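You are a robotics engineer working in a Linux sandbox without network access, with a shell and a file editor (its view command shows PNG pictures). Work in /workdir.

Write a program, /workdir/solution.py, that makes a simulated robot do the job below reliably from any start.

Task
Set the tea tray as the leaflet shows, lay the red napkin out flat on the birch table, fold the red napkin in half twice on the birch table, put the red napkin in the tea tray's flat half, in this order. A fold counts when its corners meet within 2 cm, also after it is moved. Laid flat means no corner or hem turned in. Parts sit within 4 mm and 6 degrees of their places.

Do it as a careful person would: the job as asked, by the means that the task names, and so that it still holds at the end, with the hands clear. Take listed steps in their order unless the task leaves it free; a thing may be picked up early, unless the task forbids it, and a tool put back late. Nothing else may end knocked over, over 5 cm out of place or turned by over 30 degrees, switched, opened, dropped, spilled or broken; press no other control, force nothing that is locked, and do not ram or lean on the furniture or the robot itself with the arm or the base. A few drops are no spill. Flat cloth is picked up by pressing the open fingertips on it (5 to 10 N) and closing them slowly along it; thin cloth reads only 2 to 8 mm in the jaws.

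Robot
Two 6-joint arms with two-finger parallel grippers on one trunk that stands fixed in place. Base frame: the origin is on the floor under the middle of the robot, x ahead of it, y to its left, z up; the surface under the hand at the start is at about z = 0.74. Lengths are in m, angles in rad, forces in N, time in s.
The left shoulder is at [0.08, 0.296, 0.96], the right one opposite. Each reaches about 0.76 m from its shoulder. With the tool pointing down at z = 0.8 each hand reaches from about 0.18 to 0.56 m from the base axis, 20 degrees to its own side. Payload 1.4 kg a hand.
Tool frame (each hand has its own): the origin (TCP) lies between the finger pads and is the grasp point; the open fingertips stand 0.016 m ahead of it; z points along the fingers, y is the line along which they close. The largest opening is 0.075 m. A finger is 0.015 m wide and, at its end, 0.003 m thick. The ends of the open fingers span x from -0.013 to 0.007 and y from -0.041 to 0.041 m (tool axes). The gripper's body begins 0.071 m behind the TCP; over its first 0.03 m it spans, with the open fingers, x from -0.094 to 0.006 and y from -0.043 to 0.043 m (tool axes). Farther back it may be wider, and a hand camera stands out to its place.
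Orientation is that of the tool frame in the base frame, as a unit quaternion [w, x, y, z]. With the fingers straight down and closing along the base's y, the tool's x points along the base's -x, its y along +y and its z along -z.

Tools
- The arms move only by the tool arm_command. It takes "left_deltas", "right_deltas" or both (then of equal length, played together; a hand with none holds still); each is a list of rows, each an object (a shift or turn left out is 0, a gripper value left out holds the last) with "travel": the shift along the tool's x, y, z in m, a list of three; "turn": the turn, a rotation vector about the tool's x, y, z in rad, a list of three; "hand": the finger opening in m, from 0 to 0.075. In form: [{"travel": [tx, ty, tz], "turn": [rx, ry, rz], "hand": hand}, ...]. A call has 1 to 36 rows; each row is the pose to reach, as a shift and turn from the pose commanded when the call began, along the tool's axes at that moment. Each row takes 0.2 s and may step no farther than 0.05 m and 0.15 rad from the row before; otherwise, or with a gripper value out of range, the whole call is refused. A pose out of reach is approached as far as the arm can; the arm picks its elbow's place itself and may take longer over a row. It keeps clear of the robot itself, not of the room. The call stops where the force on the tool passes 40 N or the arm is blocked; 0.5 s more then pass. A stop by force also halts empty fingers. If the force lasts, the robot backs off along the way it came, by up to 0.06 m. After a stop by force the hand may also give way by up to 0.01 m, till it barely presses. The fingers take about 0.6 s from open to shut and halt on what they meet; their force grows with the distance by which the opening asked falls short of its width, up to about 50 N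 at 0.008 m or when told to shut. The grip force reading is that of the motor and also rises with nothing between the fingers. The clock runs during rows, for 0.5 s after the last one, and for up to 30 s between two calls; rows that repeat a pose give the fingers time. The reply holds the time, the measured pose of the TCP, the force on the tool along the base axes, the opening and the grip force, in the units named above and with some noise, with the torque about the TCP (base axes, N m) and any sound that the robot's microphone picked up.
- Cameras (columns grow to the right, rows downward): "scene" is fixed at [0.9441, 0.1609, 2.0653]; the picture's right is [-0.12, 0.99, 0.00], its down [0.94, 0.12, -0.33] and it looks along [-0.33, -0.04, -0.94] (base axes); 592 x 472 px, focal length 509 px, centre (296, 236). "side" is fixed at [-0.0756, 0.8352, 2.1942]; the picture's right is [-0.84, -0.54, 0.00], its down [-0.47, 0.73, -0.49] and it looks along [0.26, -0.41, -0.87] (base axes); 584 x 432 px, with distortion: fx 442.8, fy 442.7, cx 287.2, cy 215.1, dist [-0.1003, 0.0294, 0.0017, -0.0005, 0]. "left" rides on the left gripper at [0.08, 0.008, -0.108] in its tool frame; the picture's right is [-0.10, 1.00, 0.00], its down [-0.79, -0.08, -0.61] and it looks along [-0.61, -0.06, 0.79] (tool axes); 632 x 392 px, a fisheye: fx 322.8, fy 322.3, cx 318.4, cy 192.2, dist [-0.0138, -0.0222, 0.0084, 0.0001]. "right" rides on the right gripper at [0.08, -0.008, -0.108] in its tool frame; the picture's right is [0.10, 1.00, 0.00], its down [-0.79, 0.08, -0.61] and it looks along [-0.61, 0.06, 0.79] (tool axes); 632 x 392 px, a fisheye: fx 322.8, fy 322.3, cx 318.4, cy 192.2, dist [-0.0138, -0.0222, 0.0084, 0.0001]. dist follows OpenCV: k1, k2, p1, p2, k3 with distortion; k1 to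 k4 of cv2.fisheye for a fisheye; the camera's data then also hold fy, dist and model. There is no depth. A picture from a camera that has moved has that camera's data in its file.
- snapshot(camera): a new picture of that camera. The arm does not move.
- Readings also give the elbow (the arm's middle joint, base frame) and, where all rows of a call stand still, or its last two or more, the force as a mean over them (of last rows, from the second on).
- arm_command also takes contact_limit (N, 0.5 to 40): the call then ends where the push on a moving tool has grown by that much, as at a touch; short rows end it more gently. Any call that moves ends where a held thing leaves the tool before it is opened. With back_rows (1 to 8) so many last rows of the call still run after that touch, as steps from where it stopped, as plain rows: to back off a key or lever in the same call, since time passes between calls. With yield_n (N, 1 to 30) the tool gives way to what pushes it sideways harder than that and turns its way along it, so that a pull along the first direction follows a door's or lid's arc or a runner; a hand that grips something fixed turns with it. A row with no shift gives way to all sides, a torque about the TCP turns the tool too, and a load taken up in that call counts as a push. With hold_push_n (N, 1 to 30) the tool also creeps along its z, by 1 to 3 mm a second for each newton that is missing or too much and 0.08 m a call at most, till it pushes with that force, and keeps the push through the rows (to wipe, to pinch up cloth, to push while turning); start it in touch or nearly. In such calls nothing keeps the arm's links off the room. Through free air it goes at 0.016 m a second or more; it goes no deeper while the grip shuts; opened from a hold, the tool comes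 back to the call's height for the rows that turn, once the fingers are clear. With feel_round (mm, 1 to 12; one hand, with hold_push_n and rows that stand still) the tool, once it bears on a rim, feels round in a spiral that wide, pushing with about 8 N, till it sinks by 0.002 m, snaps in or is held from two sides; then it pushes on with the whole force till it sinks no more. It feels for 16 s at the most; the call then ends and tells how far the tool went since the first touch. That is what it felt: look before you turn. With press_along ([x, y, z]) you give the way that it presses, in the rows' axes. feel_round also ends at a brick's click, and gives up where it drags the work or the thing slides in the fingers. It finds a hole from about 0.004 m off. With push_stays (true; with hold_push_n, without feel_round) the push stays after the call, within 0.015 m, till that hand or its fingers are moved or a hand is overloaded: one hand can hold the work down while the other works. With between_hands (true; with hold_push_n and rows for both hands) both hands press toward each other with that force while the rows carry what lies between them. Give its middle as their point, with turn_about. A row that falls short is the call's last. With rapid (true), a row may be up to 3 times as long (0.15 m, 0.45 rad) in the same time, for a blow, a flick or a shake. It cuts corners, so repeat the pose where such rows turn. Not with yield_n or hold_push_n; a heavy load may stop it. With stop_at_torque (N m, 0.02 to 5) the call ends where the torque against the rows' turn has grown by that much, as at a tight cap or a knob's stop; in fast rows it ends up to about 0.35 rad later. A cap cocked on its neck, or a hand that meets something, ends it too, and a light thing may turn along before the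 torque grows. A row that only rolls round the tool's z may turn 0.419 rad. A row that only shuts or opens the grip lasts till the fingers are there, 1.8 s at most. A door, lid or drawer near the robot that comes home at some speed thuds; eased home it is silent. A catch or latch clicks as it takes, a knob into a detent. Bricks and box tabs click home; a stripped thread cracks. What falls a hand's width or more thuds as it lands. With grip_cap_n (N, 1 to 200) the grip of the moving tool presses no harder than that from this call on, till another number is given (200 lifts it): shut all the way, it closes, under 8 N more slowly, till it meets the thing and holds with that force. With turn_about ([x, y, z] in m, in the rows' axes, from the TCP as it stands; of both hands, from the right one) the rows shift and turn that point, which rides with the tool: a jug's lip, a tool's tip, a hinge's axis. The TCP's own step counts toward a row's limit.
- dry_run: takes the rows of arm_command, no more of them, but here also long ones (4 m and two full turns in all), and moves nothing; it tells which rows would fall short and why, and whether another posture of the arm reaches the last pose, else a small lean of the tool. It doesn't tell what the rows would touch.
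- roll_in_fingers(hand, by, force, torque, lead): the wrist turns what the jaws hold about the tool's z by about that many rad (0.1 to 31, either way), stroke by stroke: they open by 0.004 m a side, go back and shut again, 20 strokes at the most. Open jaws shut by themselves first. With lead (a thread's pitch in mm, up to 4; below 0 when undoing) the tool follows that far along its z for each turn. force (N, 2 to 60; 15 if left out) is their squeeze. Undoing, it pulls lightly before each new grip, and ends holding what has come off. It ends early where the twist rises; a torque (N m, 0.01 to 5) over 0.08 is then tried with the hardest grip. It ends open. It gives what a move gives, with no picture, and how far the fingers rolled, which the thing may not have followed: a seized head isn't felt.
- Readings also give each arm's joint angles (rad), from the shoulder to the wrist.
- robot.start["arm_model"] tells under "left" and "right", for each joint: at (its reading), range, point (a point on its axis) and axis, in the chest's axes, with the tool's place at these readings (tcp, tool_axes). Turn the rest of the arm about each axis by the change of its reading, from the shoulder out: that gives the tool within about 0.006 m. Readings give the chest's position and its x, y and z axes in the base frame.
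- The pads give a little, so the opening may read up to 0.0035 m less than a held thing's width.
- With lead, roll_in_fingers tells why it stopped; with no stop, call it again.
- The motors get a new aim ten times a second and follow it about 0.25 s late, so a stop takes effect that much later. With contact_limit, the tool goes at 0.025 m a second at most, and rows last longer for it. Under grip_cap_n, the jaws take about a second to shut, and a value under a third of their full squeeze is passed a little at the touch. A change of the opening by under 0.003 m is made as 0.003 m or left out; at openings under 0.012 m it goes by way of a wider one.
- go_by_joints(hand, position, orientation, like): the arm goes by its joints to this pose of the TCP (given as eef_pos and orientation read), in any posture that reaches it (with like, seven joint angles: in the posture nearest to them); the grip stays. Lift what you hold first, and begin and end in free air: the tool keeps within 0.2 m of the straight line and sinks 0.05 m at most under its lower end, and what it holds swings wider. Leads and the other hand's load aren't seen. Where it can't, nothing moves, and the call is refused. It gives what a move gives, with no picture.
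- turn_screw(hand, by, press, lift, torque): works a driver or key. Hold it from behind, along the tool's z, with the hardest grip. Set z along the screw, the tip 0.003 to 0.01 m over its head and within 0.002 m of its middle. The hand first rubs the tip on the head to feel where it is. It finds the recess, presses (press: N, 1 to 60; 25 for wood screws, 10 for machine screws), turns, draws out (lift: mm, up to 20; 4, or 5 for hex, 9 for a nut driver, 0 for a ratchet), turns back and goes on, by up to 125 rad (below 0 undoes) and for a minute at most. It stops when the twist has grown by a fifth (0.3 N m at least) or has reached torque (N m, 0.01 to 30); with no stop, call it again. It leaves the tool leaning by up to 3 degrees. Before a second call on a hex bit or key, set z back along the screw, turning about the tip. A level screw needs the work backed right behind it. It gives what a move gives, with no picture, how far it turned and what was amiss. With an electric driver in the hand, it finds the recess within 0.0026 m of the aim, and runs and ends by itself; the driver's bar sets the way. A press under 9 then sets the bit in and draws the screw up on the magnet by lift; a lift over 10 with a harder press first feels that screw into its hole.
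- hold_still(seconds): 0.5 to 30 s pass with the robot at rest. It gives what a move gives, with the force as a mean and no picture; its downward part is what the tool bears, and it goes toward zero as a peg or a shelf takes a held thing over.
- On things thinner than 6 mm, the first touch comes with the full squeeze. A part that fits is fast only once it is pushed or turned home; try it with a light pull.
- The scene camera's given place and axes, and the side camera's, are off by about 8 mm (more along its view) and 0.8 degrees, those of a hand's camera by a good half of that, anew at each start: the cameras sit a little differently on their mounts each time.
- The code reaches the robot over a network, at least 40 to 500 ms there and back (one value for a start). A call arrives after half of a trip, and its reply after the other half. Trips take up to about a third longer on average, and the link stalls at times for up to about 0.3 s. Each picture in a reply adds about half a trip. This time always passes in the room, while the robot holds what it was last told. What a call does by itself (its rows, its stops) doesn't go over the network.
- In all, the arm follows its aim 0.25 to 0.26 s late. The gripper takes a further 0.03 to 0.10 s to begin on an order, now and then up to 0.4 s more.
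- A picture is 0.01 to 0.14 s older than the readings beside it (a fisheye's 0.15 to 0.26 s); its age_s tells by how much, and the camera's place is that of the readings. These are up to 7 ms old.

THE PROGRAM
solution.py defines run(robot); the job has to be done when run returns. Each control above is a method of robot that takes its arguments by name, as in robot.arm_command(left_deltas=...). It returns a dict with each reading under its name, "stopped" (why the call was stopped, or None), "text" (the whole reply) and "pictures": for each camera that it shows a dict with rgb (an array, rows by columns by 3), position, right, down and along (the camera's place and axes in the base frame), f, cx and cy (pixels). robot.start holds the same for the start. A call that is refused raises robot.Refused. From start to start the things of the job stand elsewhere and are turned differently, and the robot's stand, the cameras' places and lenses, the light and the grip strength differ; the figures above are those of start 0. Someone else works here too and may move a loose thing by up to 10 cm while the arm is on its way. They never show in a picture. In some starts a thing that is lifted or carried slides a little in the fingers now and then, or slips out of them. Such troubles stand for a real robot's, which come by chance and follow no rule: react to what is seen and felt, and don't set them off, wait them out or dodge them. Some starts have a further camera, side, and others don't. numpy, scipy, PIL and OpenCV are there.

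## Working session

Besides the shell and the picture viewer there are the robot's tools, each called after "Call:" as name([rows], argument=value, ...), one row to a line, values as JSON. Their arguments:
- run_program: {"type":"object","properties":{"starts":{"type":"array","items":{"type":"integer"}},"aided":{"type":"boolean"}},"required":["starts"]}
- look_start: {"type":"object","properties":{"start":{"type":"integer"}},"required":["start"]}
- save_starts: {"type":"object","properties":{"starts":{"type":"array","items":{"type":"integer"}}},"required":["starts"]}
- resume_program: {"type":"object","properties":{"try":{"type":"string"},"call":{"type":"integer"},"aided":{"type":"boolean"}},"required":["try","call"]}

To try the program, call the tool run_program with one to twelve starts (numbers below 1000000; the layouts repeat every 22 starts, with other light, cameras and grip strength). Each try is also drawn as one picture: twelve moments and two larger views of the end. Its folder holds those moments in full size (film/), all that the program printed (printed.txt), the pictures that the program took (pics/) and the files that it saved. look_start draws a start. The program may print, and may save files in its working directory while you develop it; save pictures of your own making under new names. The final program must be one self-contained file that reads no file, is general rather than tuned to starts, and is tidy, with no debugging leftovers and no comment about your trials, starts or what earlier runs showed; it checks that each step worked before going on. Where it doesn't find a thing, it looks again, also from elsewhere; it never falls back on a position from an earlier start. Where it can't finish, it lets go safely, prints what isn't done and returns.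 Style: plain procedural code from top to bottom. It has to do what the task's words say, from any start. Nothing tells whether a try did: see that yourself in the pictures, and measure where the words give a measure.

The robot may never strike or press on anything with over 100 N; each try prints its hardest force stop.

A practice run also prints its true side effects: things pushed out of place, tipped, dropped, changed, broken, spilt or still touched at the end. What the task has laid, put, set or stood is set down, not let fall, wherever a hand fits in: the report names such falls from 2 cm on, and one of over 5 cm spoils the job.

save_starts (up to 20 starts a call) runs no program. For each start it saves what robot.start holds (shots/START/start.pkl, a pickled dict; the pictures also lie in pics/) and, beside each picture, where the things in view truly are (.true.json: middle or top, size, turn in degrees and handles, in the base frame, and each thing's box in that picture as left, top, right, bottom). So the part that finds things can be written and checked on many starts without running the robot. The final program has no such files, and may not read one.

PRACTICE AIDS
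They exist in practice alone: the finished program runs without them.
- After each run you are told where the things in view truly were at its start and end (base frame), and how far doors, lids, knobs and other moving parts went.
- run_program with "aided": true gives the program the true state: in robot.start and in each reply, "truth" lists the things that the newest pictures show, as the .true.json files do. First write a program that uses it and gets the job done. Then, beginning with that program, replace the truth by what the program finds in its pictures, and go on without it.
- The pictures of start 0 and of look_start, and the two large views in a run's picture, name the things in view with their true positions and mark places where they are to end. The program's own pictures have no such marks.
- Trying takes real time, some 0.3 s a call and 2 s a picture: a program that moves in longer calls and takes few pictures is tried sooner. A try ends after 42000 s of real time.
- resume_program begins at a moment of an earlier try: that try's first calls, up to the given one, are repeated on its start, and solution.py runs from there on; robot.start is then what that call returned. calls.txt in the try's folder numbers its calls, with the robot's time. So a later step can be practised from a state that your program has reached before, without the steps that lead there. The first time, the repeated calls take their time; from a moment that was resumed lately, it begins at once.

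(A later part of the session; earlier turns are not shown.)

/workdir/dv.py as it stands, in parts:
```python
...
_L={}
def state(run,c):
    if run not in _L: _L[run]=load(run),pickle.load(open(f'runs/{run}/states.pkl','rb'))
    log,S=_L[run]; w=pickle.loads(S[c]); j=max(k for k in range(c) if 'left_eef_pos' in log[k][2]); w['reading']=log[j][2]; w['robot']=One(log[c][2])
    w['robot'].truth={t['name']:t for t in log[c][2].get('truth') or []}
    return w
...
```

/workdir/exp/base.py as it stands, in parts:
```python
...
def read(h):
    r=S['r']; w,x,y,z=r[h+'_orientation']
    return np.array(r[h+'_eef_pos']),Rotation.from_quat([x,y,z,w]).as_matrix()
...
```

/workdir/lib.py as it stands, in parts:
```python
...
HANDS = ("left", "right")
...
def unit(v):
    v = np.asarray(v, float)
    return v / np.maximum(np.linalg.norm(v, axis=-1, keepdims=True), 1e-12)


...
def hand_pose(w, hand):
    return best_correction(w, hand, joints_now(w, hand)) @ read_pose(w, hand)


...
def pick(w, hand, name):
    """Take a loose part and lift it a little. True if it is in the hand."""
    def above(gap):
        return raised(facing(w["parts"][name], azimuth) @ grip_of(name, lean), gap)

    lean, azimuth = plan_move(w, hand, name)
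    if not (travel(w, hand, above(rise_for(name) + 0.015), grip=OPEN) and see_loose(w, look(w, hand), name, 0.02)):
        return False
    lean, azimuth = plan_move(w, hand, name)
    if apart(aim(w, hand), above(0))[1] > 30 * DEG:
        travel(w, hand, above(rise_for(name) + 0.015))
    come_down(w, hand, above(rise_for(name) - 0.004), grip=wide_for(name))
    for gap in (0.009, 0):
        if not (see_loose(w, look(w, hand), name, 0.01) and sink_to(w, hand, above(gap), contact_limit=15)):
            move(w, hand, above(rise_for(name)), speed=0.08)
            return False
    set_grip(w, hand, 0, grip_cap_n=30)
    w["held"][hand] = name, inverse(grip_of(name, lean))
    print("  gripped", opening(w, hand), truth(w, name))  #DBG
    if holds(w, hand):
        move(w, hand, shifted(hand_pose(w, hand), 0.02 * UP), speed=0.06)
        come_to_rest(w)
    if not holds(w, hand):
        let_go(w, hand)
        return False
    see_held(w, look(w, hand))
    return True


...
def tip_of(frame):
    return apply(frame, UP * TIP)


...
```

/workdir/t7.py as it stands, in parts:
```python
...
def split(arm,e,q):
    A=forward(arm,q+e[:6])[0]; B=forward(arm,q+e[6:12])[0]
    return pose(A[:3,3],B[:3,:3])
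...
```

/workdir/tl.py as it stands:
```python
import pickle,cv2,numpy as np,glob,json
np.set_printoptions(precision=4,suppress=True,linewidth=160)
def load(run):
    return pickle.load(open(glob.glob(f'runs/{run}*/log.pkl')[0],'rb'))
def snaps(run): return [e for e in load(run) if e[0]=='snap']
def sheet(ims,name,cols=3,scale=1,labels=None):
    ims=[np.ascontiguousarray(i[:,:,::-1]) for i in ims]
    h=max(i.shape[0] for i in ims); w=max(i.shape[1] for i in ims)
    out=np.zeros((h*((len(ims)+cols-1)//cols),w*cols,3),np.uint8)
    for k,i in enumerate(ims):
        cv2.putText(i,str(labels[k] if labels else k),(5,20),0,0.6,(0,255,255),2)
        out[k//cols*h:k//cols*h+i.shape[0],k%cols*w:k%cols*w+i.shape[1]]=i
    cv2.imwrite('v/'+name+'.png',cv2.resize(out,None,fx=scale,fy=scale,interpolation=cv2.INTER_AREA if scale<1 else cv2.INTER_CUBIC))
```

```bash
cd /workdir && cat src/g_lay.py; cat gp.py; sed -n 1,200p src_dev.py | grep -n "def " 
```

```text
# ---------------------------------------------------------------- laying the napkin flat

MIDDLE = -0.295                            # the napkin is worked on this far from the table's middle line
LAYING = [(0.1, 0, 0.05), (0.4, 0.115, 0.16), (0.7, 0.23, 0.23), (1, 0.355, 0.255), (1, 0.275, 0.18), (1, 0.195, 0.1),
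          (1, 0.12, 0.06), (1, 0.057, 0.048), (1, 0, 0)]


def table_spot(w, ahead, aside):
    """A spot given by its distance from the table's near edge and from its middle line."""
    return apply(on_table(w["places"]["table"]), (ahead - TABLE[0], aside, 0))[:2]


def table_coords(w, spots):
    """The distances of spots from the table's near edge and from its middle line."""
    return turned(np.asarray(spots) - w["places"]["table"][:2], -w["places"]["table"][2]) + (TABLE[0], 0)


def rim_of(middle, angle, halves):
    """Points round a rectangle."""
    points = grid((1, 0.25), (1, 0.25))
    return middle + turned(points[np.abs(points).max(1) == 1] * halves, angle)


def free_room(w, spots):
    """How far some spots keep from the tray, the drying board and the leaflet; and from the table's edges."""
    tray, board, table = (turned(spots - w["places"][name][:2], -w["places"][name][2]) for name in ("tray", "board", "table"))
    things = [np.max(np.abs(tray) - TRAY, -1), np.max(np.abs(board) - BOARD, -1), np.max((0, -0.18) - table, -1)]
    return np.min(things), np.min(np.array(TABLE) - np.abs(table))


def crease_spots(middle, across, reach):
    """The hands' spots on a line: the left hand's to the left, as seen along the direction `across`."""
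    return {hand: middle + side * reach * toward(across + np.pi / 2) for hand, side in zip(HANDS, (1, -1))}


def taking_mark(w, spots, closing):
    """How well the hands can pinch the cloth at their spots, closing in a direction."""
    askew = {hand: (hand in spots) * (8 * wrapped(TURNS, np.pi) ** 2 + SLIDING) for hand in HANDS}
    which, _, marks = stances(w, spots, {hand: closing for hand in spots}, askew)
    return np.max(np.where(marks > 0, marks, -np.inf) - np.add.outer(*(askew[hand][which[hand]] for hand in HANDS)) / 2)


def tipped(trail, angle):
    """The rotation vector that tilts fingers which point down toward a direction."""
    return angle * np.cross(np.r_[toward(trail), 0], UP)


def plan_lay(w, spots, closings):
    """The best way to hang the napkin up by spots on two opposite hems, whichever hand takes which, and to draw it over
    the table toward the near edge: a mark and the routes."""
    plans, ahead = [], w["places"]["table"][2]
    for hands in (HANDS, HANDS[::-1]):
        taken = dict(zip(hands, spots))
        turn = wrapped(ahead - bearing(taken["left"] - taken["right"]) + np.pi / 2)
        choices = [(-0.3 * (hands != HANDS) - 3 * abs(aside) - 0.3 * abs(tip_over),
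                    crease_spots(table_spot(w, -0.012, MIDDLE + aside), ahead, SIDE / 2 - 0.015),
                    {hand: ahead for hand in HANDS}, turn, toward(ahead), tipped(ahead, tip_over), LAYING)
                   for aside, tip_over in grid((0.02, 0.02), (30 * DEG, 15 * DEG))]
        plans.append(plan_carry(w, taken, dict(zip(hands, closings)), choices, (4, 4, 1, 0.5), 0.032))
    return max(plans, key=lambda plan: plan[0])


def lay_by_hem(w, red, routes):
    """Hang the napkin up and draw it down onto the table; and if enough of it lies there to hold the rest, on over the
    near edge, so that the end beyond the fingers falls open. False if it couldn't be taken."""
    if not take_cloth(w, red, routes, 7):
        return False
    along = unit(routes["left"][-1][:3, 3] - routes["right"][-1][:3, 3])
    slack = {hand: route[:1] + [shifted(step, -0.02 * side * along) for step in route[1:-1]]
             for (hand, route), side in zip(sorted(routes.items()), (1, -1))}
    held = carry(w, slack, 0.15, 0.014)
    rows = map_axes(w)[0] > table_spot(w, 0.13, MIDDLE)[0]
    lying = np.sum(red_map(w, take(w, w["fixed"][0]))[rows] > 0) * CELL ** 2 / SIDE
    print("  lying", held, round(lying * 1000))  #DBG
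    share = np.clip((lying - 0.045) / 0.04, 0.15, 1) if held else 0.15
    ends = {hand: shifted(route[-1], (aim(w, hand) - route[-2])[:3, 3] + (1 - share) * (route[-2] - route[-1])[:3, 3] * (1, 1, 0))
            for hand, route in routes.items()}
    move_hands(w, {hand: [between(aim(w, hand), shifted(end, 0.025 * UP), 0.8), end] for hand, end in ends.items()}, 0.08, rest=2)
    shot(w, "laid", HANDS)  #DBG
    withdraw(w, HANDS, 0.03)
    return True


def full_square(outline):
    """The corners that the napkin would have if all of its outline that isn't turned in stayed where it is."""
    def corners_of(x):
        return x[:2] + np.array([(0, 0), (1, 0), (1, 1), (0, 1)]) @ toward(x[2:]) * SIDE

    def misfit(x):
        gaps = beyond(corners_of(x), outline) / 0.003
        return np.r_[np.where(gaps > 0, gaps / 2, np.tanh(gaps / 2)), (x[3] - x[2] - np.pi / 2) / DEG / 2]

    corners = four_corners(outline)
    starts = [np.r_[corner, angle, angle + np.pi / 2] for corner, side in zip(corners, bearing(sides_of(corners)))
              for angle in (side, side - 8 * DEG)]
    return corners_of(min((least_squares(misfit, start, max_nfev=30) for start in starts), key=lambda found: found.cost).x)


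def is_flat(outline, curled=False):
    """Whether an outline is that of the whole napkin: four full, straight hems that end in sharp corners, or in
    `curled` ones, which stand up a little and so look blunt."""
    corners = four_corners(outline)
    sharp = corner_marks(outline)[0][(tips_of(outline)[:, None] + np.arange(-4, 5)) % len(outline)].max(1)
    return (max(cdist(corners, outline).min(1).max(), np.abs(beyond(corners, outline)).max()) < 0.0135 + 0.002 * curled
            and (curled or sharp.min() > 0.16) and np.linalg.norm(sides_of(corners), axis=1).min() > SIDE - 0.011)


def far_side_is_flat(outline):
    """Whether the side of an outline that is farthest from the robot is a full, straight hem with square corners."""
    corners = four_corners(outline)
    corners = np.roll(corners, -np.argmax((corners + sides_of(corners) / 2)[:, 0]), 0)
    sides, points = sides_of(corners), outline[beyond(corners[:2], outline) < 0.08]
    return (np.linalg.norm(sides[0]) > SIDE - 0.016 and cdist(corners[:2], outline).min(1).max() < 0.018
            and np.abs(beyond(corners, points)).max() < 0.016 and np.abs(unit(sides[[1, 3]]) @ unit(sides[0])).max() < 0.2)


def near_side(w, outline):
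    """The left and the right end of the side that is nearest to the robot."""
    points = full_square(outline) if area_of(outline) > 0.75 * SIDE ** 2 else outline
    ahead, aside = table_coords(w, points).T
    return np.array([points[np.argmax(side * aside - 1.2 * ahead)] for side in (1, -1)])


def spread(w, red, outline):
    """Draw a heap out by the near corner on its roomier side."""
    marks, inward = corner_marks(outline)
    ahead, aside = table_coords(w, outline).T
    side = np.sign(MIDDLE - aside.mean())
    corner = max(likely_corners(outline), key=lambda index: marks[index] + 8 * (side * aside[index] - ahead[index]))
    path = [outline[corner] + 0.028 * toward(inward[corner]), table_spot(w, 0.075, MIDDLE - 0.025 + 0.17 * side)]
    slide(w, red, [{hand: path} for hand in HANDS])


def push_over_edge(w, red, outline, depth, back):
    """With a hand near each side, `depth` behind the near hem, stretch the napkin and slide that hem over the table's
    edge, where what is turned under falls open. With `back`, draw it up again."""
    ends, options = near_side(w, outline), []
    along = unit(ends[0] - ends[1])
    behind, aside = cross(outline - ends.mean(0), along), (outline - ends.mean(0)) @ along
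    for depth in depth - np.array([0, 0.02, 0.04]):
        gaps = np.abs(behind - min(depth, 0.7 * behind.max()))
        sides = aside[gaps < gaps.min() + 0.004]
        sides = np.array([sides.max() - 0.04, sides.min() + 0.04])
        stretch = np.clip(0.12 - (sides[0] - sides[1]) / 2, 0.005, 0.03)
        options.append({hand: [ends.mean(0) + side * along + depth * turned(along, -np.pi / 2)]
                        + [table_spot(w, ahead, MIDDLE + side + sign * stretch) for ahead in [0.03] + back * [depth + 0.04]]
                        for hand, side, sign in zip(HANDS, sides, (1, -1))})
    return slide(w, red, options)


def draw_up(w, red, outline, dip):
    """Take the napkin near its far side, let `dip` of its length down over the table's edge, and draw it up again."""
    ahead, aside = table_coords(w, outline).T
    far = ahead[np.abs(aside - aside.mean()) < 0.045]
    far, corners = far[far > far.mean()].min(), four_corners(outline)
    askew = wrapped(bearing(sides_of(corners)[np.argmax((corners + sides_of(corners) / 2)[:, 0])]), np.pi / 2)
    askew *= area_of(outline) > 0.7 * SIDE ** 2
    paths = [[table_spot(w, far - inset, aside.mean()), table_spot(w, max(0.04, min(far, SIDE - dip if dip else far) - inset), aside.mean()),
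              table_spot(w, min(SIDE + 0.03, far + 0.115) - inset, MIDDLE + 0.02)] for inset in (0.055, 0.08, 0.105)]
    slide(w, red, [{"right": path} for path in paths], [np.pi / 2 + askew, np.pi / 2, np.pi / 2])


def lay_by_best_hem(w, red, outline, hems, inset):
    """Lay the napkin by one of `hems`, each a mark and two indices of its outline. False if none could be taken.

    The fingers take the hems on either side of it, clear of the corners, whose tips would stay bent.
    """
    best = (-np.inf, None)
    for mark, first, second in hems[:4]:
        stretches = outline[(np.array([[first], [second]]) + np.outer((-1, 1), np.arange(12, 39))) % len(outline)]
        closings = bearing(stretches[:, -1] - stretches[:, 0])
        worth, routes = plan_lay(w, stretches.mean(1) + inset * toward(closings + (-np.pi / 2, np.pi / 2)), closings)
        print("  hem", round(mark, 2), np.round(table_coords(w, outline[[first, second]]), 2).tolist(), round(worth, 2), routes and describe(routes))  #DBG
        if routes:
            best = max(best, (max(worth, -1) + 4 * mark, routes), key=lambda plan: plan[0])
    return bool(best[1]) and lay_by_hem(w, red, best[1])


def shift_napkin(w, red, outline, middle, turn):
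    """Slide the napkin till its middle is at a spot, and turn it, with a hand on each side."""
    corners = four_corners(outline)
    centre, way = corners.mean(0), middle - corners.mean(0)
    side = np.argmax(sides_of(corners)[:, 1])
    along = sides_of(corners)[side] / 2 - 0.04 * unit(sides_of(corners)[side])
    lead = np.clip(cross(unit(along), way) / 0.15, -0.3, 0.3) * sides_of(corners)[(side + 1) % 4]
    slide(w, red, [{hand: [centre + spot, middle + turned(spot, turn)]
                    for hand, spot in zip(HANDS, (lead + share * along, lead - share * along))} for share in (1, 0.7)])


def shake_out(w, red, spot):
    """Lift the napkin by its top layer at a spot, so that its folds fall open, and draw it down again."""
    trails = w["places"]["table"][2] + np.array([-45, 45]) * DEG
    choices = [(0, table_spot(w, 0.09, MIDDLE - 0.15 * np.sin(trail)), trail) for trail in trails]
    steps = [(0.1, 0, 0.05), (0.5, 0.12, 0.2), (1, 0.24, 0.3), (1, 0.12, 0.15), (1, 0, 0)]
    _, routes = max((plan_carry(w, {hand: spot}, {hand: 0}, [(worth, {hand: end}, {hand: 0}, 0, toward(trail), 0 * UP, steps)
                                                             for worth, end, trail in choices], (0, 0, 0.3, 0.05), 0.015)
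                     for hand in HANDS), key=lambda plan: plan[0])
    print("  shake", round(_, 2), routes and describe(routes))  #DBG
    if routes and take_cloth(w, red, routes, 6):
        carry(w, routes, 0.15)
        withdraw(w, list(routes), 0.03)


def stroke_corner(w, red, outline):
    """Press shut fingertips on the cloth behind its bluntest corner: one holds it while the other strokes the corner down."""
    corners = full_square(outline)
    blunt = cdist(corners, outline).min(1).argmax()
    inward = bearing(corners[blunt - 2] - corners[blunt])
    spots = corners[blunt] + np.outer((0.05, 0.01), toward(inward))
    mark, routes = max((plan_slide(w, {hand: spots}, [inward] * 2) for hand in HANDS), key=lambda plan: plan[0])
    print("  stroke", round(mark, 2), describe(routes), np.round(cdist(corners, outline).min(1) * 1000), table_coords(w, corners[blunt]))  #DBG
    hand, = routes
    targets = mark > -0.3 and hover(w, {hand: routes[hand][0]}, red, STROKE, True)
    if targets:
        press(w, targets, 4)
        tip, tilt, widths = tip_of(aim(w, hand)), pose(turn=rot(tipped(inward, -3.5 * DEG))), np.linspace(0, 0.056, 11)
        shot(w, "stroke", [hand])  #DBG
        poses = near_poses(shifted(aim(w, hand), -tip), np.outer(-0.008 - 0.55 * widths, np.r_[toward(inward), 0]))
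        play(w, {hand: pose(tip) @ tilt @ poses}, {hand: STROKE + widths})
        shot(w, "stroke", [hand])  #DBG
        withdraw(w, [hand])
        shot(w, "stroke", [hand])  #DBG


def lay_flat(w):
    """Lay the napkin out till it is flat. Returns its map and its outline."""
    done = []
    for _ in range(24):
        red, outline = see_napkin(w)
        area = area_of(outline) / SIDE ** 2
        since = done[len(done) - done[::-1].index("lay"):] if "lay" in done else done
        overhangs, far_side_flat = table_coords(w, outline)[:, 0].min() < 0.004, area > 0.6 and far_side_is_flat(outline)
        shot(w, "flat", w["fixed"][:1]); checkpoint(w, "flat%d" % _); corners = four_corners(outline)  #DBG
        print("FLAT", done[-1:], round(area, 3), np.round(np.linalg.norm(sides_of(corners), axis=1) * 1000), np.round(cdist(corners, outline).min(1) * 1000), round(np.abs(beyond(corners, outline)).max() * 1000), "far flat", far_side_flat)  #DBG
        if not overhangs and is_flat(outline, done.count("dip") > 1 and since.count("stroke") > 1):
            return red, outline
        if not overhangs and is_flat(outline, True) and since.count("stroke") < 2:
            stroke_corner(w, red, outline)
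            done.append("stroke")
        elif done[-1:] == ["push"] or done[-1:] == ["lay"] and far_side_flat:
            draw_up(w, red, outline, 0.12 + 0.035 * since.count("dip"))
            done.append("dip")
        elif overhangs and done[-1:] != ["spread"] and done[-3:] != ["draw"] * 3:
            draw_up(w, red, outline, 0)
            done.append("draw")
        elif area < 0.42 and "spread" not in since[-2:]:
            spread(w, red, outline)
            done.append("spread")
        elif far_side_flat and since.count("push") < 2:
            push_over_edge(w, red, outline, 0.085, False)
            done.append("push")
        elif done[-1:] in (["comb"], ["draw"], ["dip"]):
            laid = lay_by_best_hem(w, red, outline, likely_hems(outline), 0.015 + 0.006 * ("miss" in since))
            done.append("lay" if laid else "miss")
        else:
            push_over_edge(w, red, outline, 0.12, True)
            done.append("comb")
    raise RuntimeError("the napkin could not be laid flat")
# gp.py RUNS : max corner gaps after fold 1, fold 2 and in the tray
import sys,glob,re
for d in sum([sorted(glob.glob(f'runs/{r}*')) for r in sys.argv[1].split(',')],[]):
    s=''
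    for l in open(d+'/dbg.txt'):
        m=re.match(r'(FOLD1|FOLD2|TRAY|EVEN)',l)
        if m:
            g=sorted(int(x) for x in re.findall(r'\d\d:(\d+)',l))
            if g: s+=f' {m[1][0]+m[1][-1]}:{g[1] if m[1]=="FOLD1" else g[-1]}'
        if l.startswith(('BAD','Stopped','Not done','RESULT stopped')): s+=' ['+l.strip()[:50]+']'
    print(d[5:8],d.split('start')[1],s)
6:    def __init__(s,robot): s.r=robot; s.start=robot.start; s.Refused=robot.Refused; s.log=[('start',{},dict(robot.start))]; s.truth={}; s.states={}; s.note(robot.start); s.t=0
7:    def note(s,r):
10:    def __getattr__(s,name):
11:        def call(**kw):
17:def checkpoint(w,tag):
19:def remember(w):
21:def restore(robot,path):
23:def truth(w,name):
26:def tcorners(w):
29:def shot(w,tag,cams=('scene',)):
36:def describe(routes):
38:def resumed(robot,path):
40:def run_number(): return int(os.getcwd().split('/')[-1].split('_')[0])
41:def start_number(): return int(os.getcwd().split('start')[-1].split('_')[0])
42:def gaps(w):
45:def tell(w,tag,o):
48:def run(robot):
```

```bash
cd /workdir && python3 gp.py 116,123 2>&1 | cut -c1-230
```

```text
116 330  F1:16 F2:13 TY:14
116 331  F1:9 F2:5 TY:7
116 333  F1:17 F2:10 TY:12
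116 334  F1:14 F2:14 TY:13
116 335  F1:7 F2:8 TY:8
116 336  F1:26 F2:34 TY:22
116 337  F1:25 F2:11 TY:11 TY:11 TY:11 TY:11 [Stopped: the napkin could not be brought into the ]
116 339  F1:46 [BAD first fold] F1:21 F2:16 TY:12
116 340  F1:6 F2:6 TY:8
116 341  [Stopped: the tea infuser could not be set in its p]
116 343  F1:9 F2:4 TY:14
116 345  [Stopped: the tea cup could not be set in its place]
123 341  F1:13 F2:13 TY:12
123 345  F1:11 F2:17 TY:13
123 346  F1:15 [BAD first fold] [Stopped: the napkin could not be laid flat. Not do]
123 347  F1:5 F2:8 TY:7
123 348  F1:27 F2:11 TY:7
123 349  [Stopped: the tea infuser could not be set in its p]
123 350  F1:9 F2:12 TY:10
123 351  F1:11 F2:11 TY:7
123 354  F1:9 F2:14 TY:11
123 359  F1:16 [BAD first fold] [Stopped: the napkin could not be laid flat. Not do]
123 360  F1:36 [BAD first fold] [Stopped: the napkin could not be laid flat. Not do]
123 364  [Stopped: the tea cup could not be set in its place]
```

```bash
cd /workdir && sed -n 1,60p src_dev.py | cut -c1-260; cat t106.py | cut -c1-240; cat src/e_cloth.py
```

```text
# ---- dev wrapper
import pickle, sys, os, traceback, time
np.set_printoptions(precision=4,suppress=True,linewidth=170)
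class Logged:
    def __init__(s,robot): s.r=robot; s.start=robot.start; s.Refused=robot.Refused; s.log=[('start',{},dict(robot.start))]; s.truth={}; s.states={}; s.note(robot.start); s.t=0
    def note(s,r):
        for t in r.get('truth') or []: s.truth[t['name']]=t
        s.t=r.get('t',getattr(s,'t',0))
    def __getattr__(s,name):
        def call(**kw):
            r=getattr(s.r,name)(**kw); s.log.append((name,kw,r)); s.note(r)
            x=[l[:230] for l in r['text'].split('\n') if not l.startswith(('left_','right_','chest','t:','left joints allow','right joints allow','taken','stops so far','head pan'))]
            if x: print('  !!',len(s.log)-1,r.get('t'),x[0][:32]+' (contact)' if 'changed by as much as was asked' in x[0] else x)
            return r
        return call
def checkpoint(w,tag):
    pickle.dump({k:v for k,v in w.items() if k!='robot'},open(f'w_{tag}.pkl','wb')); print('CHECKPOINT',tag,'call',len(w['robot'].log)-1,'t',w['robot'].t)
def remember(w):
    if hasattr(w['robot'],'states'): w['robot'].states[len(w['robot'].log)]=pickle.dumps({k:v for k,v in w.items() if k not in('robot','reading')})
def restore(robot,path):
    w=pickle.load(open(path,'rb')); w['robot']=robot; return w
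def truth(w,name):
    t=getattr(w['robot'],'truth',{}).get(name)
    return t and ((t['centre'],t['tilt']) if name in PARTS else t)
def tcorners(w):
    T=w['robot'].truth; tb=T['birch table']['top']
    return apply(on_table(w['places']['table'])@inverse(on_table(np.r_[tb[:2],0])),T['red napkin']['own_corners'])
def shot(w,tag,cams=('scene',)):
    remember(w)
    for c in cams: take(w,c)
    t=w['robot'].truth.get('red napkin')
    if not t: print('SHOT',len(w['robot'].log)-len(cams),tag,'t',round(w['robot'].t)); return
    c=np.array(t['own_corners']); I=lambda x: np.round(np.array(x)*1000).astype(int).tolist()
    print('SHOT',len(w['robot'].log)-len(cams),tag,'t',round(w['robot'].t),'open',t['lies_open'],'top',I(t['top_z']-.74),'sides',I(np.linalg.norm(c-np.roll(c,-1,0),axis=1)),'diag',I(np.linalg.norm(c[:2]-c[2:],axis=1)),'z',I(c[:,2]-.74),'w',I([opening(w,'left')
def describe(routes):
    return {h[0]:[tuple(int(x) for x in np.round([(bearing(r[i][:2,1])-np.pi/2)/DEG,np.arccos(-r[i][2,2])/DEG])) for i in (0,-1)] for h,r in routes.items()}
def resumed(robot,path):
    w=restore(robot,path); w['reading']=robot.hold_still(seconds=.5); settle(w); return w
def run_number(): return int(os.getcwd().split('/')[-1].split('_')[0])
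def start_number(): return int(os.getcwd().split('start')[-1].split('_')[0])
def gaps(w):
    if 'red napkin' not in w['robot'].truth: return ''
    c=tcorners(w); return ' '.join(f'{i}{j}:{int(np.linalg.norm(c[i]-c[j])*1000)}' for i in range(4) for j in range(i))
def tell(w,tag,o):
    c=four_corners(o); shot(w,tag,w['fixed'][:1]); print(tag.upper(),gaps(w),np.round(np.linalg.norm(sides_of(c),axis=1)*1000),round(np.abs(beyond(c,o)).max()*1000),round(area_of(o)/SIDE**2,3)); checkpoint(w,tag+'_%d'%(len(w['robot'].log)-1))
_run=run
def run(robot):
    out=sys.stdout; sys.stdout=open('dbg.txt','w',buffering=1); robot=Logged(robot)
    try: _run(robot)
    except Exception: traceback.print_exc(file=sys.stdout); print('CRASH',traceback.format_exc()[-300:],file=out)
    finally:
        part=np.cumsum([len(e[2].get('pictures') or {}) for e in robot.log])//40
        for k in range(part[-1]+1): pickle.dump([e for e,p in zip(robot.log,part) if p==k],open(f'log{k:02d}.pkl','wb'))
        pickle.dump(robot.states,open('states.pkl','wb')); sys.stdout=out
# t106.py RUNS : fold-1 corner offsets (top minus bottom; across>0 = toward crease, along>0 = outward, z) per end, + pictures
from dv import *
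import sys,dv
ims=[];L=[]
for d in sum([sorted(glob.glob(f'runs/{r}*')) for r in sys.argv[1].split(',')],[]):
    run=d[5:]; log=load(run); lines=open(d+'/dbg.txt').read().split('\n')
    for k,l in enumerate(lines):
        if not(l.startswith('SHOT') and 'sides' in l and l.split()[2]=='fold1'): continue
        c=int(l.split()[1]); w=state(run,c); v=view_at(w,log,c); T=v['truth']; tb=w['places']['table']
        p=apply(on_table(tb)@inverse(on_table(np.r_[T['birch table']['top'][:2],0])),T['red napkin']['own_corners'])
        ac=np.r_[-w['trail'],0]; al=np.cross(UP,ac); o=np.argsort(-p@al); s=''; g=0
        for pair,sg in ((o[:2],1),(o[2:],-1)):
            a,b=sorted(pair,key=lambda i:p[i,2]); e=p[b]-p[a]; s+=f" {'R' if sg>0 else 'L'}[{e@ac*1000:4.0f}{sg*e@al*1000:4.0f}{e[2]*1000:3.0f} z{(p[a,2]-.74)*1000:2.0f}]"; g=max(g,np.linalg.norm(e))
        taut=[x for x in lines[:k] if x.startswith('  taut')][-1]; pin=[x for x in lines[:k] if x.startswith('  pinch')][-1]
        import re
        print(run[:3],run[9:],f'{g*1000:3.0f}',s,taut[6:],re.findall(r'\((0\.\d+),',pin),re.findall(r'\(-?\d+, -?\d+\)',[x for x in lines[:k] if x.startswith('  fold')][-1]).__str__().replace("'",''))
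        if g>float(sys.argv[2])/1000 and v['name'] not in HANDS:
            m=napkin_outline(w,red_map(w,v)).mean(0); res=.0012; xs=m[0]+np.arange(.19,-.19,-res); ys=m[1]+np.arange(.17,-.17,-res)
            im=np.clip(top_view(v,v['rgb'],xs,ys,.004),0,255); im=np.uint8(255*(im/255)**.8).copy()
            for i,q in enumerate(p): cv2.circle(im,(int((ys[0]-q[1])/res),int((xs[0]-q[0])/res)),2,[(0,0,255),(255,255,0),(0,255,255),(0,255,0)][i],-1)
            ims.append(im); L.append(f'{run[:3]} {run[9:]} {g*1000:.0f}')
    dv._L.clear()
sheet(ims,'a',5,.95,L)


# ---------------------------------------------------------------- seeing the napkin

CELL = 0.002                               # of the map on which the napkin is drawn, and between points of its outline
SIDE = 0.31                                # of the napkin


def map_axes(w):
    table = w["places"]["table"]
    return table[0] + np.arange(-0.48, 0.3, CELL), table[1] + np.arange(-0.68, 0.4, CELL)


def red_map(w, view, level=0.002):
    """A map of the table from a picture: 1 where it shows the napkin, -1 where something else, 0 where nothing."""
    tint = top_view(view, tints(w, view), *map_axes(w), level)
    shows = top_view(view, view["free"], *map_axes(w), level) > 0.99
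    (xs, ys), (x, y, z) = map_axes(w), view["pose"][:3, 3]
    shows &= np.hypot(xs[:, None] - x, ys - y) < 2.5 * (z - TABLE_Z)
    shows &= (np.abs(xs - w["places"]["table"][0]) < TABLE[0] + 0.02)[:, None] & (ys > w["places"]["table"][1] - TABLE[1] - 0.02)
    return shows * np.where((tint[..., 0] > 0.14) & (tint.sum(-1) > 0.32), 1, -1).astype(np.float32)


def smoothed(ring_of_points, reach):
    weights = np.hanning(2 * reach + 3)[1:-1]
    return sum(np.roll(ring_of_points, by - reach, 0) * weight for by, weight in enumerate(weights / weights.sum()))


def evenly_spaced(points):
    along = np.r_[0, np.cumsum(np.linalg.norm(np.diff(points, axis=0), axis=1))]
    return np.transpose([np.interp(np.arange(0, along[-1], CELL), along, values) for values in points.T])


def napkin_outline(w, red):
    """Evenly spaced points round the largest red patch of a map, anticlockwise."""
    patches = cv2.morphologyEx(np.uint8(red > 0), cv2.MORPH_OPEN, np.ones((2, 2), np.uint8), anchor=(0, 0))
    patches = np.roll(patches, (1, 1), (0, 1))
    cells = max(cv2.findContours(patches, cv2.RETR_EXTERNAL, cv2.CHAIN_APPROX_NONE)[0], key=cv2.contourArea)[:, 0]
    xs, ys = map_axes(w)
    return evenly_spaced(smoothed(np.c_[xs[cells[:, 1]], ys[cells[:, 0]]], 2))


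def cross(a, b):
    return a[..., 0] * b[..., 1] - a[..., 1] * b[..., 0]


def bearing(v):
    return np.arctan2(v[..., 1], v[..., 0])


def toward(angle):
    return np.stack([np.cos(angle), np.sin(angle)], -1)


def wrapped(angle, period=2 * np.pi):
    return (angle + period / 2) % period - period / 2


def area_of(outline):
    return cross(outline, np.roll(outline, -1, 0)).sum() / 2


def corner_marks(outline):
    """How much each point of an outline looks like a corner of the napkin (0 to 1), and the way inward from it."""
    marks = 1
    for reach, angle, leeway in ((7, 100, 30), (14, 95, 28), (24, 92, 30)):
        ahead, behind = (unit(np.roll(outline, by, 0) - outline) for by in (-reach, reach))
        inside = (bearing(behind) - bearing(ahead)) % (2 * np.pi)
        marks = marks / (1 + ((inside / DEG - angle) / leeway) ** 2)
    return marks, bearing(ahead) + inside / 2


def likely_corners(outline):
    """The indices of an outline's most corner-like points."""
    marks = corner_marks(outline)[0]
    return np.flatnonzero((marks >= np.max([np.roll(marks, by) for by in range(-12, 13)], 0)) & (marks > 0.02))


def likely_hems(outline):
    """Pairs of likely corners with a whole hem between them, anticlockwise, as (mark, first, second); the best first."""
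    marks, hems = corner_marks(outline)[0], []
    for first in likely_corners(outline):
        for second in likely_corners(outline):
            hem = np.roll(outline, -first, 0)[:(second - first) % len(outline) + 1]
            length, span = len(hem) * CELL, np.linalg.norm(hem[-1] - hem[0])
            if 0.55 * SIDE < length < 1.15 * SIDE:
                notches = np.maximum(-wrapped(np.diff(bearing(np.diff(hem[::8], axis=0)))), 0).sum()
                doubt = ((length - 0.97 * SIDE) / 0.08) ** 2 + ((length - span) / 0.1) ** 2 + (notches / 0.7) ** 2
                doubt += 4 * (length < SIDE - 0.025 and area_of(outline) > 0.8 * SIDE ** 2)
                hems.append((np.sqrt(marks[first] * marks[second]) / (1 + doubt), first, second))
    return sorted(hems, reverse=True)


def turned(points, angle):
    return np.asarray(points) @ rot(angle * UP)[:2, :2].T


def sides_of(corners):
    return np.roll(corners, -1, 0) - corners


def beyond(corners, points):
    """How far points lie outside a polygon whose corners run anticlockwise (below 0: inside)."""
    return cross(points[:, None] - corners, unit(sides_of(corners))).max(1)


def four_corners(outline):
    """The corners of the four straight sides that fit an outline best, anticlockwise."""
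    corners = cv2.boxPoints(cv2.minAreaRect(np.float32(outline))).astype(float)
    corners = corners[::int(np.sign(area_of(corners)))]

    def misfit(x):
        return np.r_[beyond(x.reshape(4, 2), outline), 0.1 * (x - corners.ravel())]

    return least_squares(misfit, corners.ravel(), loss="cauchy", f_scale=0.002).x.reshape(4, 2)


def tips_of(outline):
    """The indices of a four-cornered outline's corners, anticlockwise."""
    corners = four_corners(outline)
    ways = unit(sides_of(corners))
    return (outline @ (np.roll(ways, 1, 0) - ways).T).argmax(0)


def side_middles(outline):
    """The middles of a four-cornered outline's sides, anticlockwise."""
    tips = tips_of(outline)
    return outline[(tips + (np.roll(tips, -1) - tips) % len(outline) // 2) % len(outline)]


def hems_of(outline):
    """A napkin's outline as edges to look for in pictures."""
    along = np.c_[unit(np.roll(outline, -2, 0) - np.roll(outline, 2, 0)), 0 * outline[:, 0]]
    return outline_of(np.c_[outline, 0 * outline[:, 0] + TABLE_Z + 0.002], along, np.cross(along, UP), (0, 0.7, 0.3))[::3]


def shows_napkin(red):
    """Whether a map holds a red patch that is large enough to be the napkin."""
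    areas = cv2.connectedComponentsWithStats(np.uint8(red > 0))[2][1:, cv2.CC_STAT_AREA]
    return areas.max(initial=0) * CELL ** 2 > 0.08 * SIDE ** 2


def see_napkin(w):
    """The map of the napkin and its outline, seen with the hands out of the way, or else by their cameras."""
    park(w)
    red = red_map(w, take(w, w["fixed"][0]))
    if not shows_napkin(red):
        for hand, targets in calibration_poses(w).items():
            for target in targets:
                travel(w, hand, target)
                red = np.sign(2 * red_map(w, look(w, hand)) + red)
            park(w, [hand])
    if not shows_napkin(red):
        raise RuntimeError("the napkin is nowhere to be seen on the table")
    return red, napkin_outline(w, red)
```

```bash
cd /workdir && cat > t125.py <<'EOF'
# fold-1: distances from each fingertip to the two corners of its hem, at press, after pinch, at hang
from dv import *
import sys,dv,re
for d in sum([sorted(glob.glob(f'runs/{r}*')) for r in sys.argv[1].split(',')],[]):
    run=d[5:]; lines=open(d+'/dbg.txt').read().split('\n')
    ks=[k for k,l in enumerate(lines) if l.startswith('SHOT') and 'sides' in l and l.split()[2]=='fold1']
    if not ks: continue
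    for k in ks:
        c=int(lines[k].split()[1]); w=state(run,c); log=dv._L[run][0]
        h=int([x for x in lines[:k] if x.startswith('SHOT') and ' hang ' in x][-1].split()[1])
        pin=[i for i in range(h) if log[i][1].get('grip_cap_n')==200][-8:]
        s=''
        for i in (pin[0]-4,pin[0]-1,pin[1],pin[3],pin[5],pin[-1],pin[-1]+1):
            r=log[i][2]; T={t['name']:t for t in r.get('truth') or []}
            if 'red napkin' not in T: s+=' -'; continue
            p=np.array(T['red napkin']['own_corners'])
            if not s: p0=p; 
            w['reading']=r; out=[]
            for hand in HANDS:
                t=tip_of(hand_pose(w,hand)); o=np.argsort(np.linalg.norm(p0-t,axis=1))[:2]; o=o[np.argsort(-p0[o,0])]; al=unit(p0[o[0]]-p0[o[1]])
                if not s: out.append(f'{((p0[o].mean(0)-t)@al)*1000:3.0f}')
                else: out.append(f'{-(p-p0)[o[0]]@al*1000:2.0f}/{(p-p0)[o[1]]@al*1000:2.0f}')
            s+=' |'+' '.join(out)
        print(run[9:],re.sub(r'.*FOLD1','',lines[k+1])[:0],s,sorted(int(x) for x in re.findall(r'\d\d:(\d+)',lines[k+1]))[:2])
    dv._L.clear()
EOF
python3 t125.py 123; python3 t106.py 123 0 | cut -c1-200
```

```text
341   | -6  -0 | 0/ 2  0/ 0 | 4/12  4/ 8 |11/20 13/16 |16/25 19/20 |19/26 19/22 |19/25 19/23 [0, 13]
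345   | -7  -2 | 0/ 0  0/ 0 | 8/ 9  4/ 8 |16/17 12/17 |20/24 20/23 |21/24 20/25 |20/25 20/25 [5, 11]
346   | -0   2 | 0/ 1 -1/-1 | 6/13  4/ 6 |14/18 11/14 |20/26 18/21 |21/26 21/19 |21/26 21/19 [15, 15]
347   | -1  -2 | 0/ 0 -0/ 2 | 5/ 8  4/11 |13/16 13/19 |17/23 21/22 |20/22 24/21 |20/22 24/21 [2, 5]
348   | -5  -6 | 0/ 0  0/ 0 | 4/ 9  1/ 7 |13/18 11/15 |20/25 16/25 |21/24 16/24 |20/24 18/22 [2, 27]
350   |  6   5 | 0/ 0  0/-0 | 2/12  3/ 9 | 8/20 12/16 |12/26 19/23 |14/28 22/22 |14/27 22/22 [8, 9]
351   | -1   6 | 0/ 0  0/ 0 | 3/11  2/10 |10/19 11/16 |14/27 19/26 |15/27 21/25 |15/27 21/25 [9, 11]
354   | -8 -12 | 0/ 1  0/ 0 | 5/10  6/ 9 |13/19 13/15 |19/26 20/19 |20/25 23/17 |21/23 23/17 [5, 9]
359   |  0  -1 |-1/ 1 -1/ 0 | 2/12  0/ 8 |10/20  9/16 |13/28 15/21 |14/29 16/21 |14/29 17/20 [6, 16]
360   |  2   4 | 1/ 1  0/ 0 | 5/10  3/ 7 |13/18 11/17 |23/26 18/23 |35/26 21/22 |35/24 22/22 [28, 36]
123 341  13  R[   6 -10  6 z 1] L[   1   1  0 z 1]  1 [311. 298. 284.] ['0.0019', '0.0019'] [(87, 30), (30, 36), (87, 20), (30, 40)]
123 345  12  R[  -6 -10  4 z 1] L[   3   5  0 z 1]  1 [309. 294. 284.] ['0.0019', '0.0021'] [(-83, 0), (-150, 40), (-263, 10), (48, 34)]
123 346  16  R[  -3 -15  1 z 1] L[  12   8  1 z 1]  1 [322. 303. 301.] ['0.0019', '0.0016'] [(-269, 10), (30, 36), (-269, 20), (30, 40)]
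123 347   5  R[   2  -5  2 z 1] L[   0  -2  1 z 1]  3 [334. 311. 282.] ['0.0019', '0.0019'] [(-80, 10), (-150, 36), (-260, 20), (30, 40)]
123 348  27  R[   1  -2  0 z 1] L[ -18   5 20 z 1]  1 [310. 296. 284.] ['0.0018', '0.0018'] [(-97, 0), (-150, 40), (83, 10), (48, 34)]
123 350   9  R[   2  -9  1 z 1] L[   9   2  0 z 1]  1 [329. 313. 301.] ['0.0019', '0.0015'] [(84, 0), (15, 36), (-268, 10), (15, 36)]
123 351  11  R[  -2 -11  0 z 1] L[   8   3  0 z 1]  1 [327. 309. 299.] ['0.0019', '0.0018'] [(90, 0), (15, 36), (90, 10), (12, 32)]
123 354   9  R[   1  -7  6 z 1] L[   5   0  0 z 1]  6 [314. 302. 299.] ['0.002', '0.0018'] [(-267, 10), (6, 50), (-267, 20), (12, 36)]
123 359  16  R[   5  -4 15 z-13] L[   4   4  3 z 3]  1 [307. 288. 286.] ['0.0023', '0.002'] [(-83, 30), (-147, 35), (-263, 10), (15, 36)]
123 360  37  R[   8 -27  6 z 1] L[  33  17  0 z 1]  0 [301. 288. 300.] ['0.0021', '0.0018'] [(83, 20), (15, 36), (-269, 10), (15, 36)]
```

```bash
cd /workdir && grep -n "FOLD1" -B22 runs/123_start360/dbg.txt | cut -c1-250 | head -40; cat t114.py | cut -c1-200
```

```text
314-  slide 0.61 {'r': [(-1, 10), (0, 10)]} {'r': [[0.27, -0.28], [0.27, -0.28], [0.29, -0.27]]}
315-  look 490 [ 0.92 22.    0.37 11.  ] [-0.   1.2 -1.9 -5.1 -0.2 -2.3  0.1 -0.1 -0.4  0.   0. ]
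316-  cloth shift right [-0. -0.] 1.0
317-SHOT 502 flat t 833 open 0.99 top 7 sides [309, 310, 310, 312] diag [443, 435] z [1, 5, 1, 1] w [749, 745]
318-CHECKPOINT flat5 call 502 t 833.0
319-FLAT ['draw'] 0.993 [310. 309. 306. 313.] [3. 3. 5. 7.] 7 far flat True
320-  fold 2.06 {'l': [(83, 20), (15, 36)], 'r': [(-269, 10), (15, 36)]}
321-  fresh red 0.0
322-  look 507 [ 0.    0.    0.65 74.  ] [-0.8 -0.4  1.6 -1.2  0.5 -4.8  0.   0.   0.   0.   0. ]
323-  cloth shift left [-0. -2.] 0.99
324-  look 508 [ 0.   0.   0.7 74. ] [ 0.7  3.8  3.8 -3.   3.3  6.2  0.   0.   0.   0.   0. ]
325-  cloth shift right [-0.  2.] 0.99
326-  above {'l': array([0.1, 0.1, 9.9]), 'r': array([ 0.7, -0.9, 10.7])}
327-  press {'l': (array([-0. , -1.1, -0.4]), 7.3, 0.3), 'r': (array([-1.7, -0.5, -0.3]), 7.9, 0.5)}
328-  press {'l': (array([ 0.4, -1.4, -1.1]), 7.4, 0.2), 'r': (array([-1.6, -0.5, -0.7]), 8.2, 0.5)}
329-  press {'l': (array([-0. , -1.1, -1.4]), 8.8, 0.0), 'r': (array([-1.9, -0.2, -1.3]), 10.5, 0.4)}
330-  pinch {'l': (0.0021, array([ 1.2, -3.1, -1.5])), 'r': (0.0018, array([ 2.6, -1.4, -1.1]))}
331-  taut 0 [301. 288. 300.]
332-SHOT 530 hang t 887 open 0.14 top 198 sides [304, 39, 317, 44] diag [339, 285] z [92, 49, 32, 53] w [21, 18]
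333-SHOT 533 laid t 893 open 0.52 top 29 sides [310, 32, 319, 36] diag [340, 289] z [1, 7, 1, 1] w [21, 18]
334-  !! 537 898.9 ['right hand out of reach, approached as far as the arm can: row 6 (row 6: joint 4 at its end (1 is at the shoulder); short by 0.005 m and 0.0 rad)']
335-SHOT 543 fold1 t 911 open 0.53 top 24 sides [309, 29, 317, 37] diag [337, 290] z [1, 7, 1, 1] w [749, 749]
336:FOLD1 10:309 20:337 21:28 30:36 31:289 32:317 [156. 336. 153. 310.] 19 0.509
# t114.py RUN_startK calls cols scale [crop x0,y0,x1,y1]: pictures of calls
from dv import *
import sys
log=load(sys.argv[1]); ims=[];L=[]
x0,y0,x1,y1=map(int,sys.argv[5].split(',')) if len(sys.argv)>5 else (0,0,999,999)
for c in map(int,sys.argv[2].split(',')):
    im=list(log[c][2]['pictures'].values())[0]['rgb'][y0:y1,x0:x1].astype(np.float32); ims.append(cv2.resize(np.uint8(np.clip(255*(im/np.percentile(im,99.5))**.8,0,255)),None,fx=float(sys.argv[4]),fy=
sheet(ims,'a',int(sys.argv[3]),1,L)
```

```bash
cd /workdir && python3 t114.py 123_start360 507,508,530,531,533,534 2 0.9; cat exp/q1.py | cut -c1-250
```

```text
VARIANTS={120:dict(W=.055,e=0,i=.008),121:dict(W=.055,e=.005,i=0),122:dict(W=.055,e=-.005,i=0),123:dict(W=.055,e=0,i=-.008),124:dict(W=.055,e=0,i=.008,force=5)}
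def stagger(w,tag):
    c=tcorners(w); s=''
    for h in HANDS:
        t=tip_of(hand_pose(w,h)); d=np.linalg.norm(c-t,axis=1); o=np.sort(np.argsort(d)[:2]); s+=f' {h[0]} {o} {np.round(d[o]*1000)} w{opening(w,h)}'
    print(tag,s); return s
def run(robot):
    V=VARIANTS[run_number()]; w=resumed(robot,'/workdir/runs/116_start339/w_A.pkl')
    red=red_map(w,take(w,'scene')); outline=napkin_outline(w,red)
    mark,routes=plan_first_fold(w,side_middles(outline)); print(mark,describe(routes))
    along=unit(tip_of(routes['left'][0])-tip_of(routes['right'][0])); way=np.cross(along,UP)
    routes={h:[shifted(f,sd*V['i']*unit(tip_of(a)-tip_of(b))) for f,a,b in zip(routes[h],routes['left'],routes['right'])] for h,sd in zip(HANDS,(1,-1))}
    targets=hover(w,{h:shifted(r[0],V['e']*way) for h,r in routes.items()},red,V['W'],True)
    touching=press(w,targets,V.get('force',8)); pressed={h:(aim(w,h),opening(w,h)) for h in targets}
    shot(w,'pressed',HANDS); o0=stagger(w,'pressed')
    for x in np.linspace(V['W'],V['at'],6)[1:] if 'off' in V else np.r_[np.linspace(V['W'],0,8)[1:],0]:
        play(w,{h:[f] for h,(f,_) in pressed.items()},{h:x for h in pressed},grip_cap_n=200)
        if V.get('pics'): shot(w,'step',HANDS); stagger(w,'step')
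    if 'off' in V:
        move_hands(w,{h:[shifted(f,V['off']*UP)] for h,f in touching.items()},.03,rest=2)
        print('off',{h[0]:(np.round((tip_of(hand_pose(w,h))-tip_of(touching[h]))*1000,1),w['reading'][h+'_ft_force'][2]) for h in HANDS}); shot(w,'step',HANDS); stagger(w,'step')
        for x in (.009,0,0):
            play(w,{h:[aim(w,h)] for h in HANDS},{h:x for h in pressed})
            if V.get('pics'): shot(w,'step',HANDS); stagger(w,'step')
    shot(w,'shut',HANDS); out=stagger(w,'shut')
    move_hands(w,{h:[shifted(f,.003*UP)] for h,f in touching.items()},.05)
    lay_crease(w,routes,.012); red,outline=see_folded(w); tell(w,'fold1',outline); print(V,o0,out,gaps(w),file=sys.__stdout__)
```

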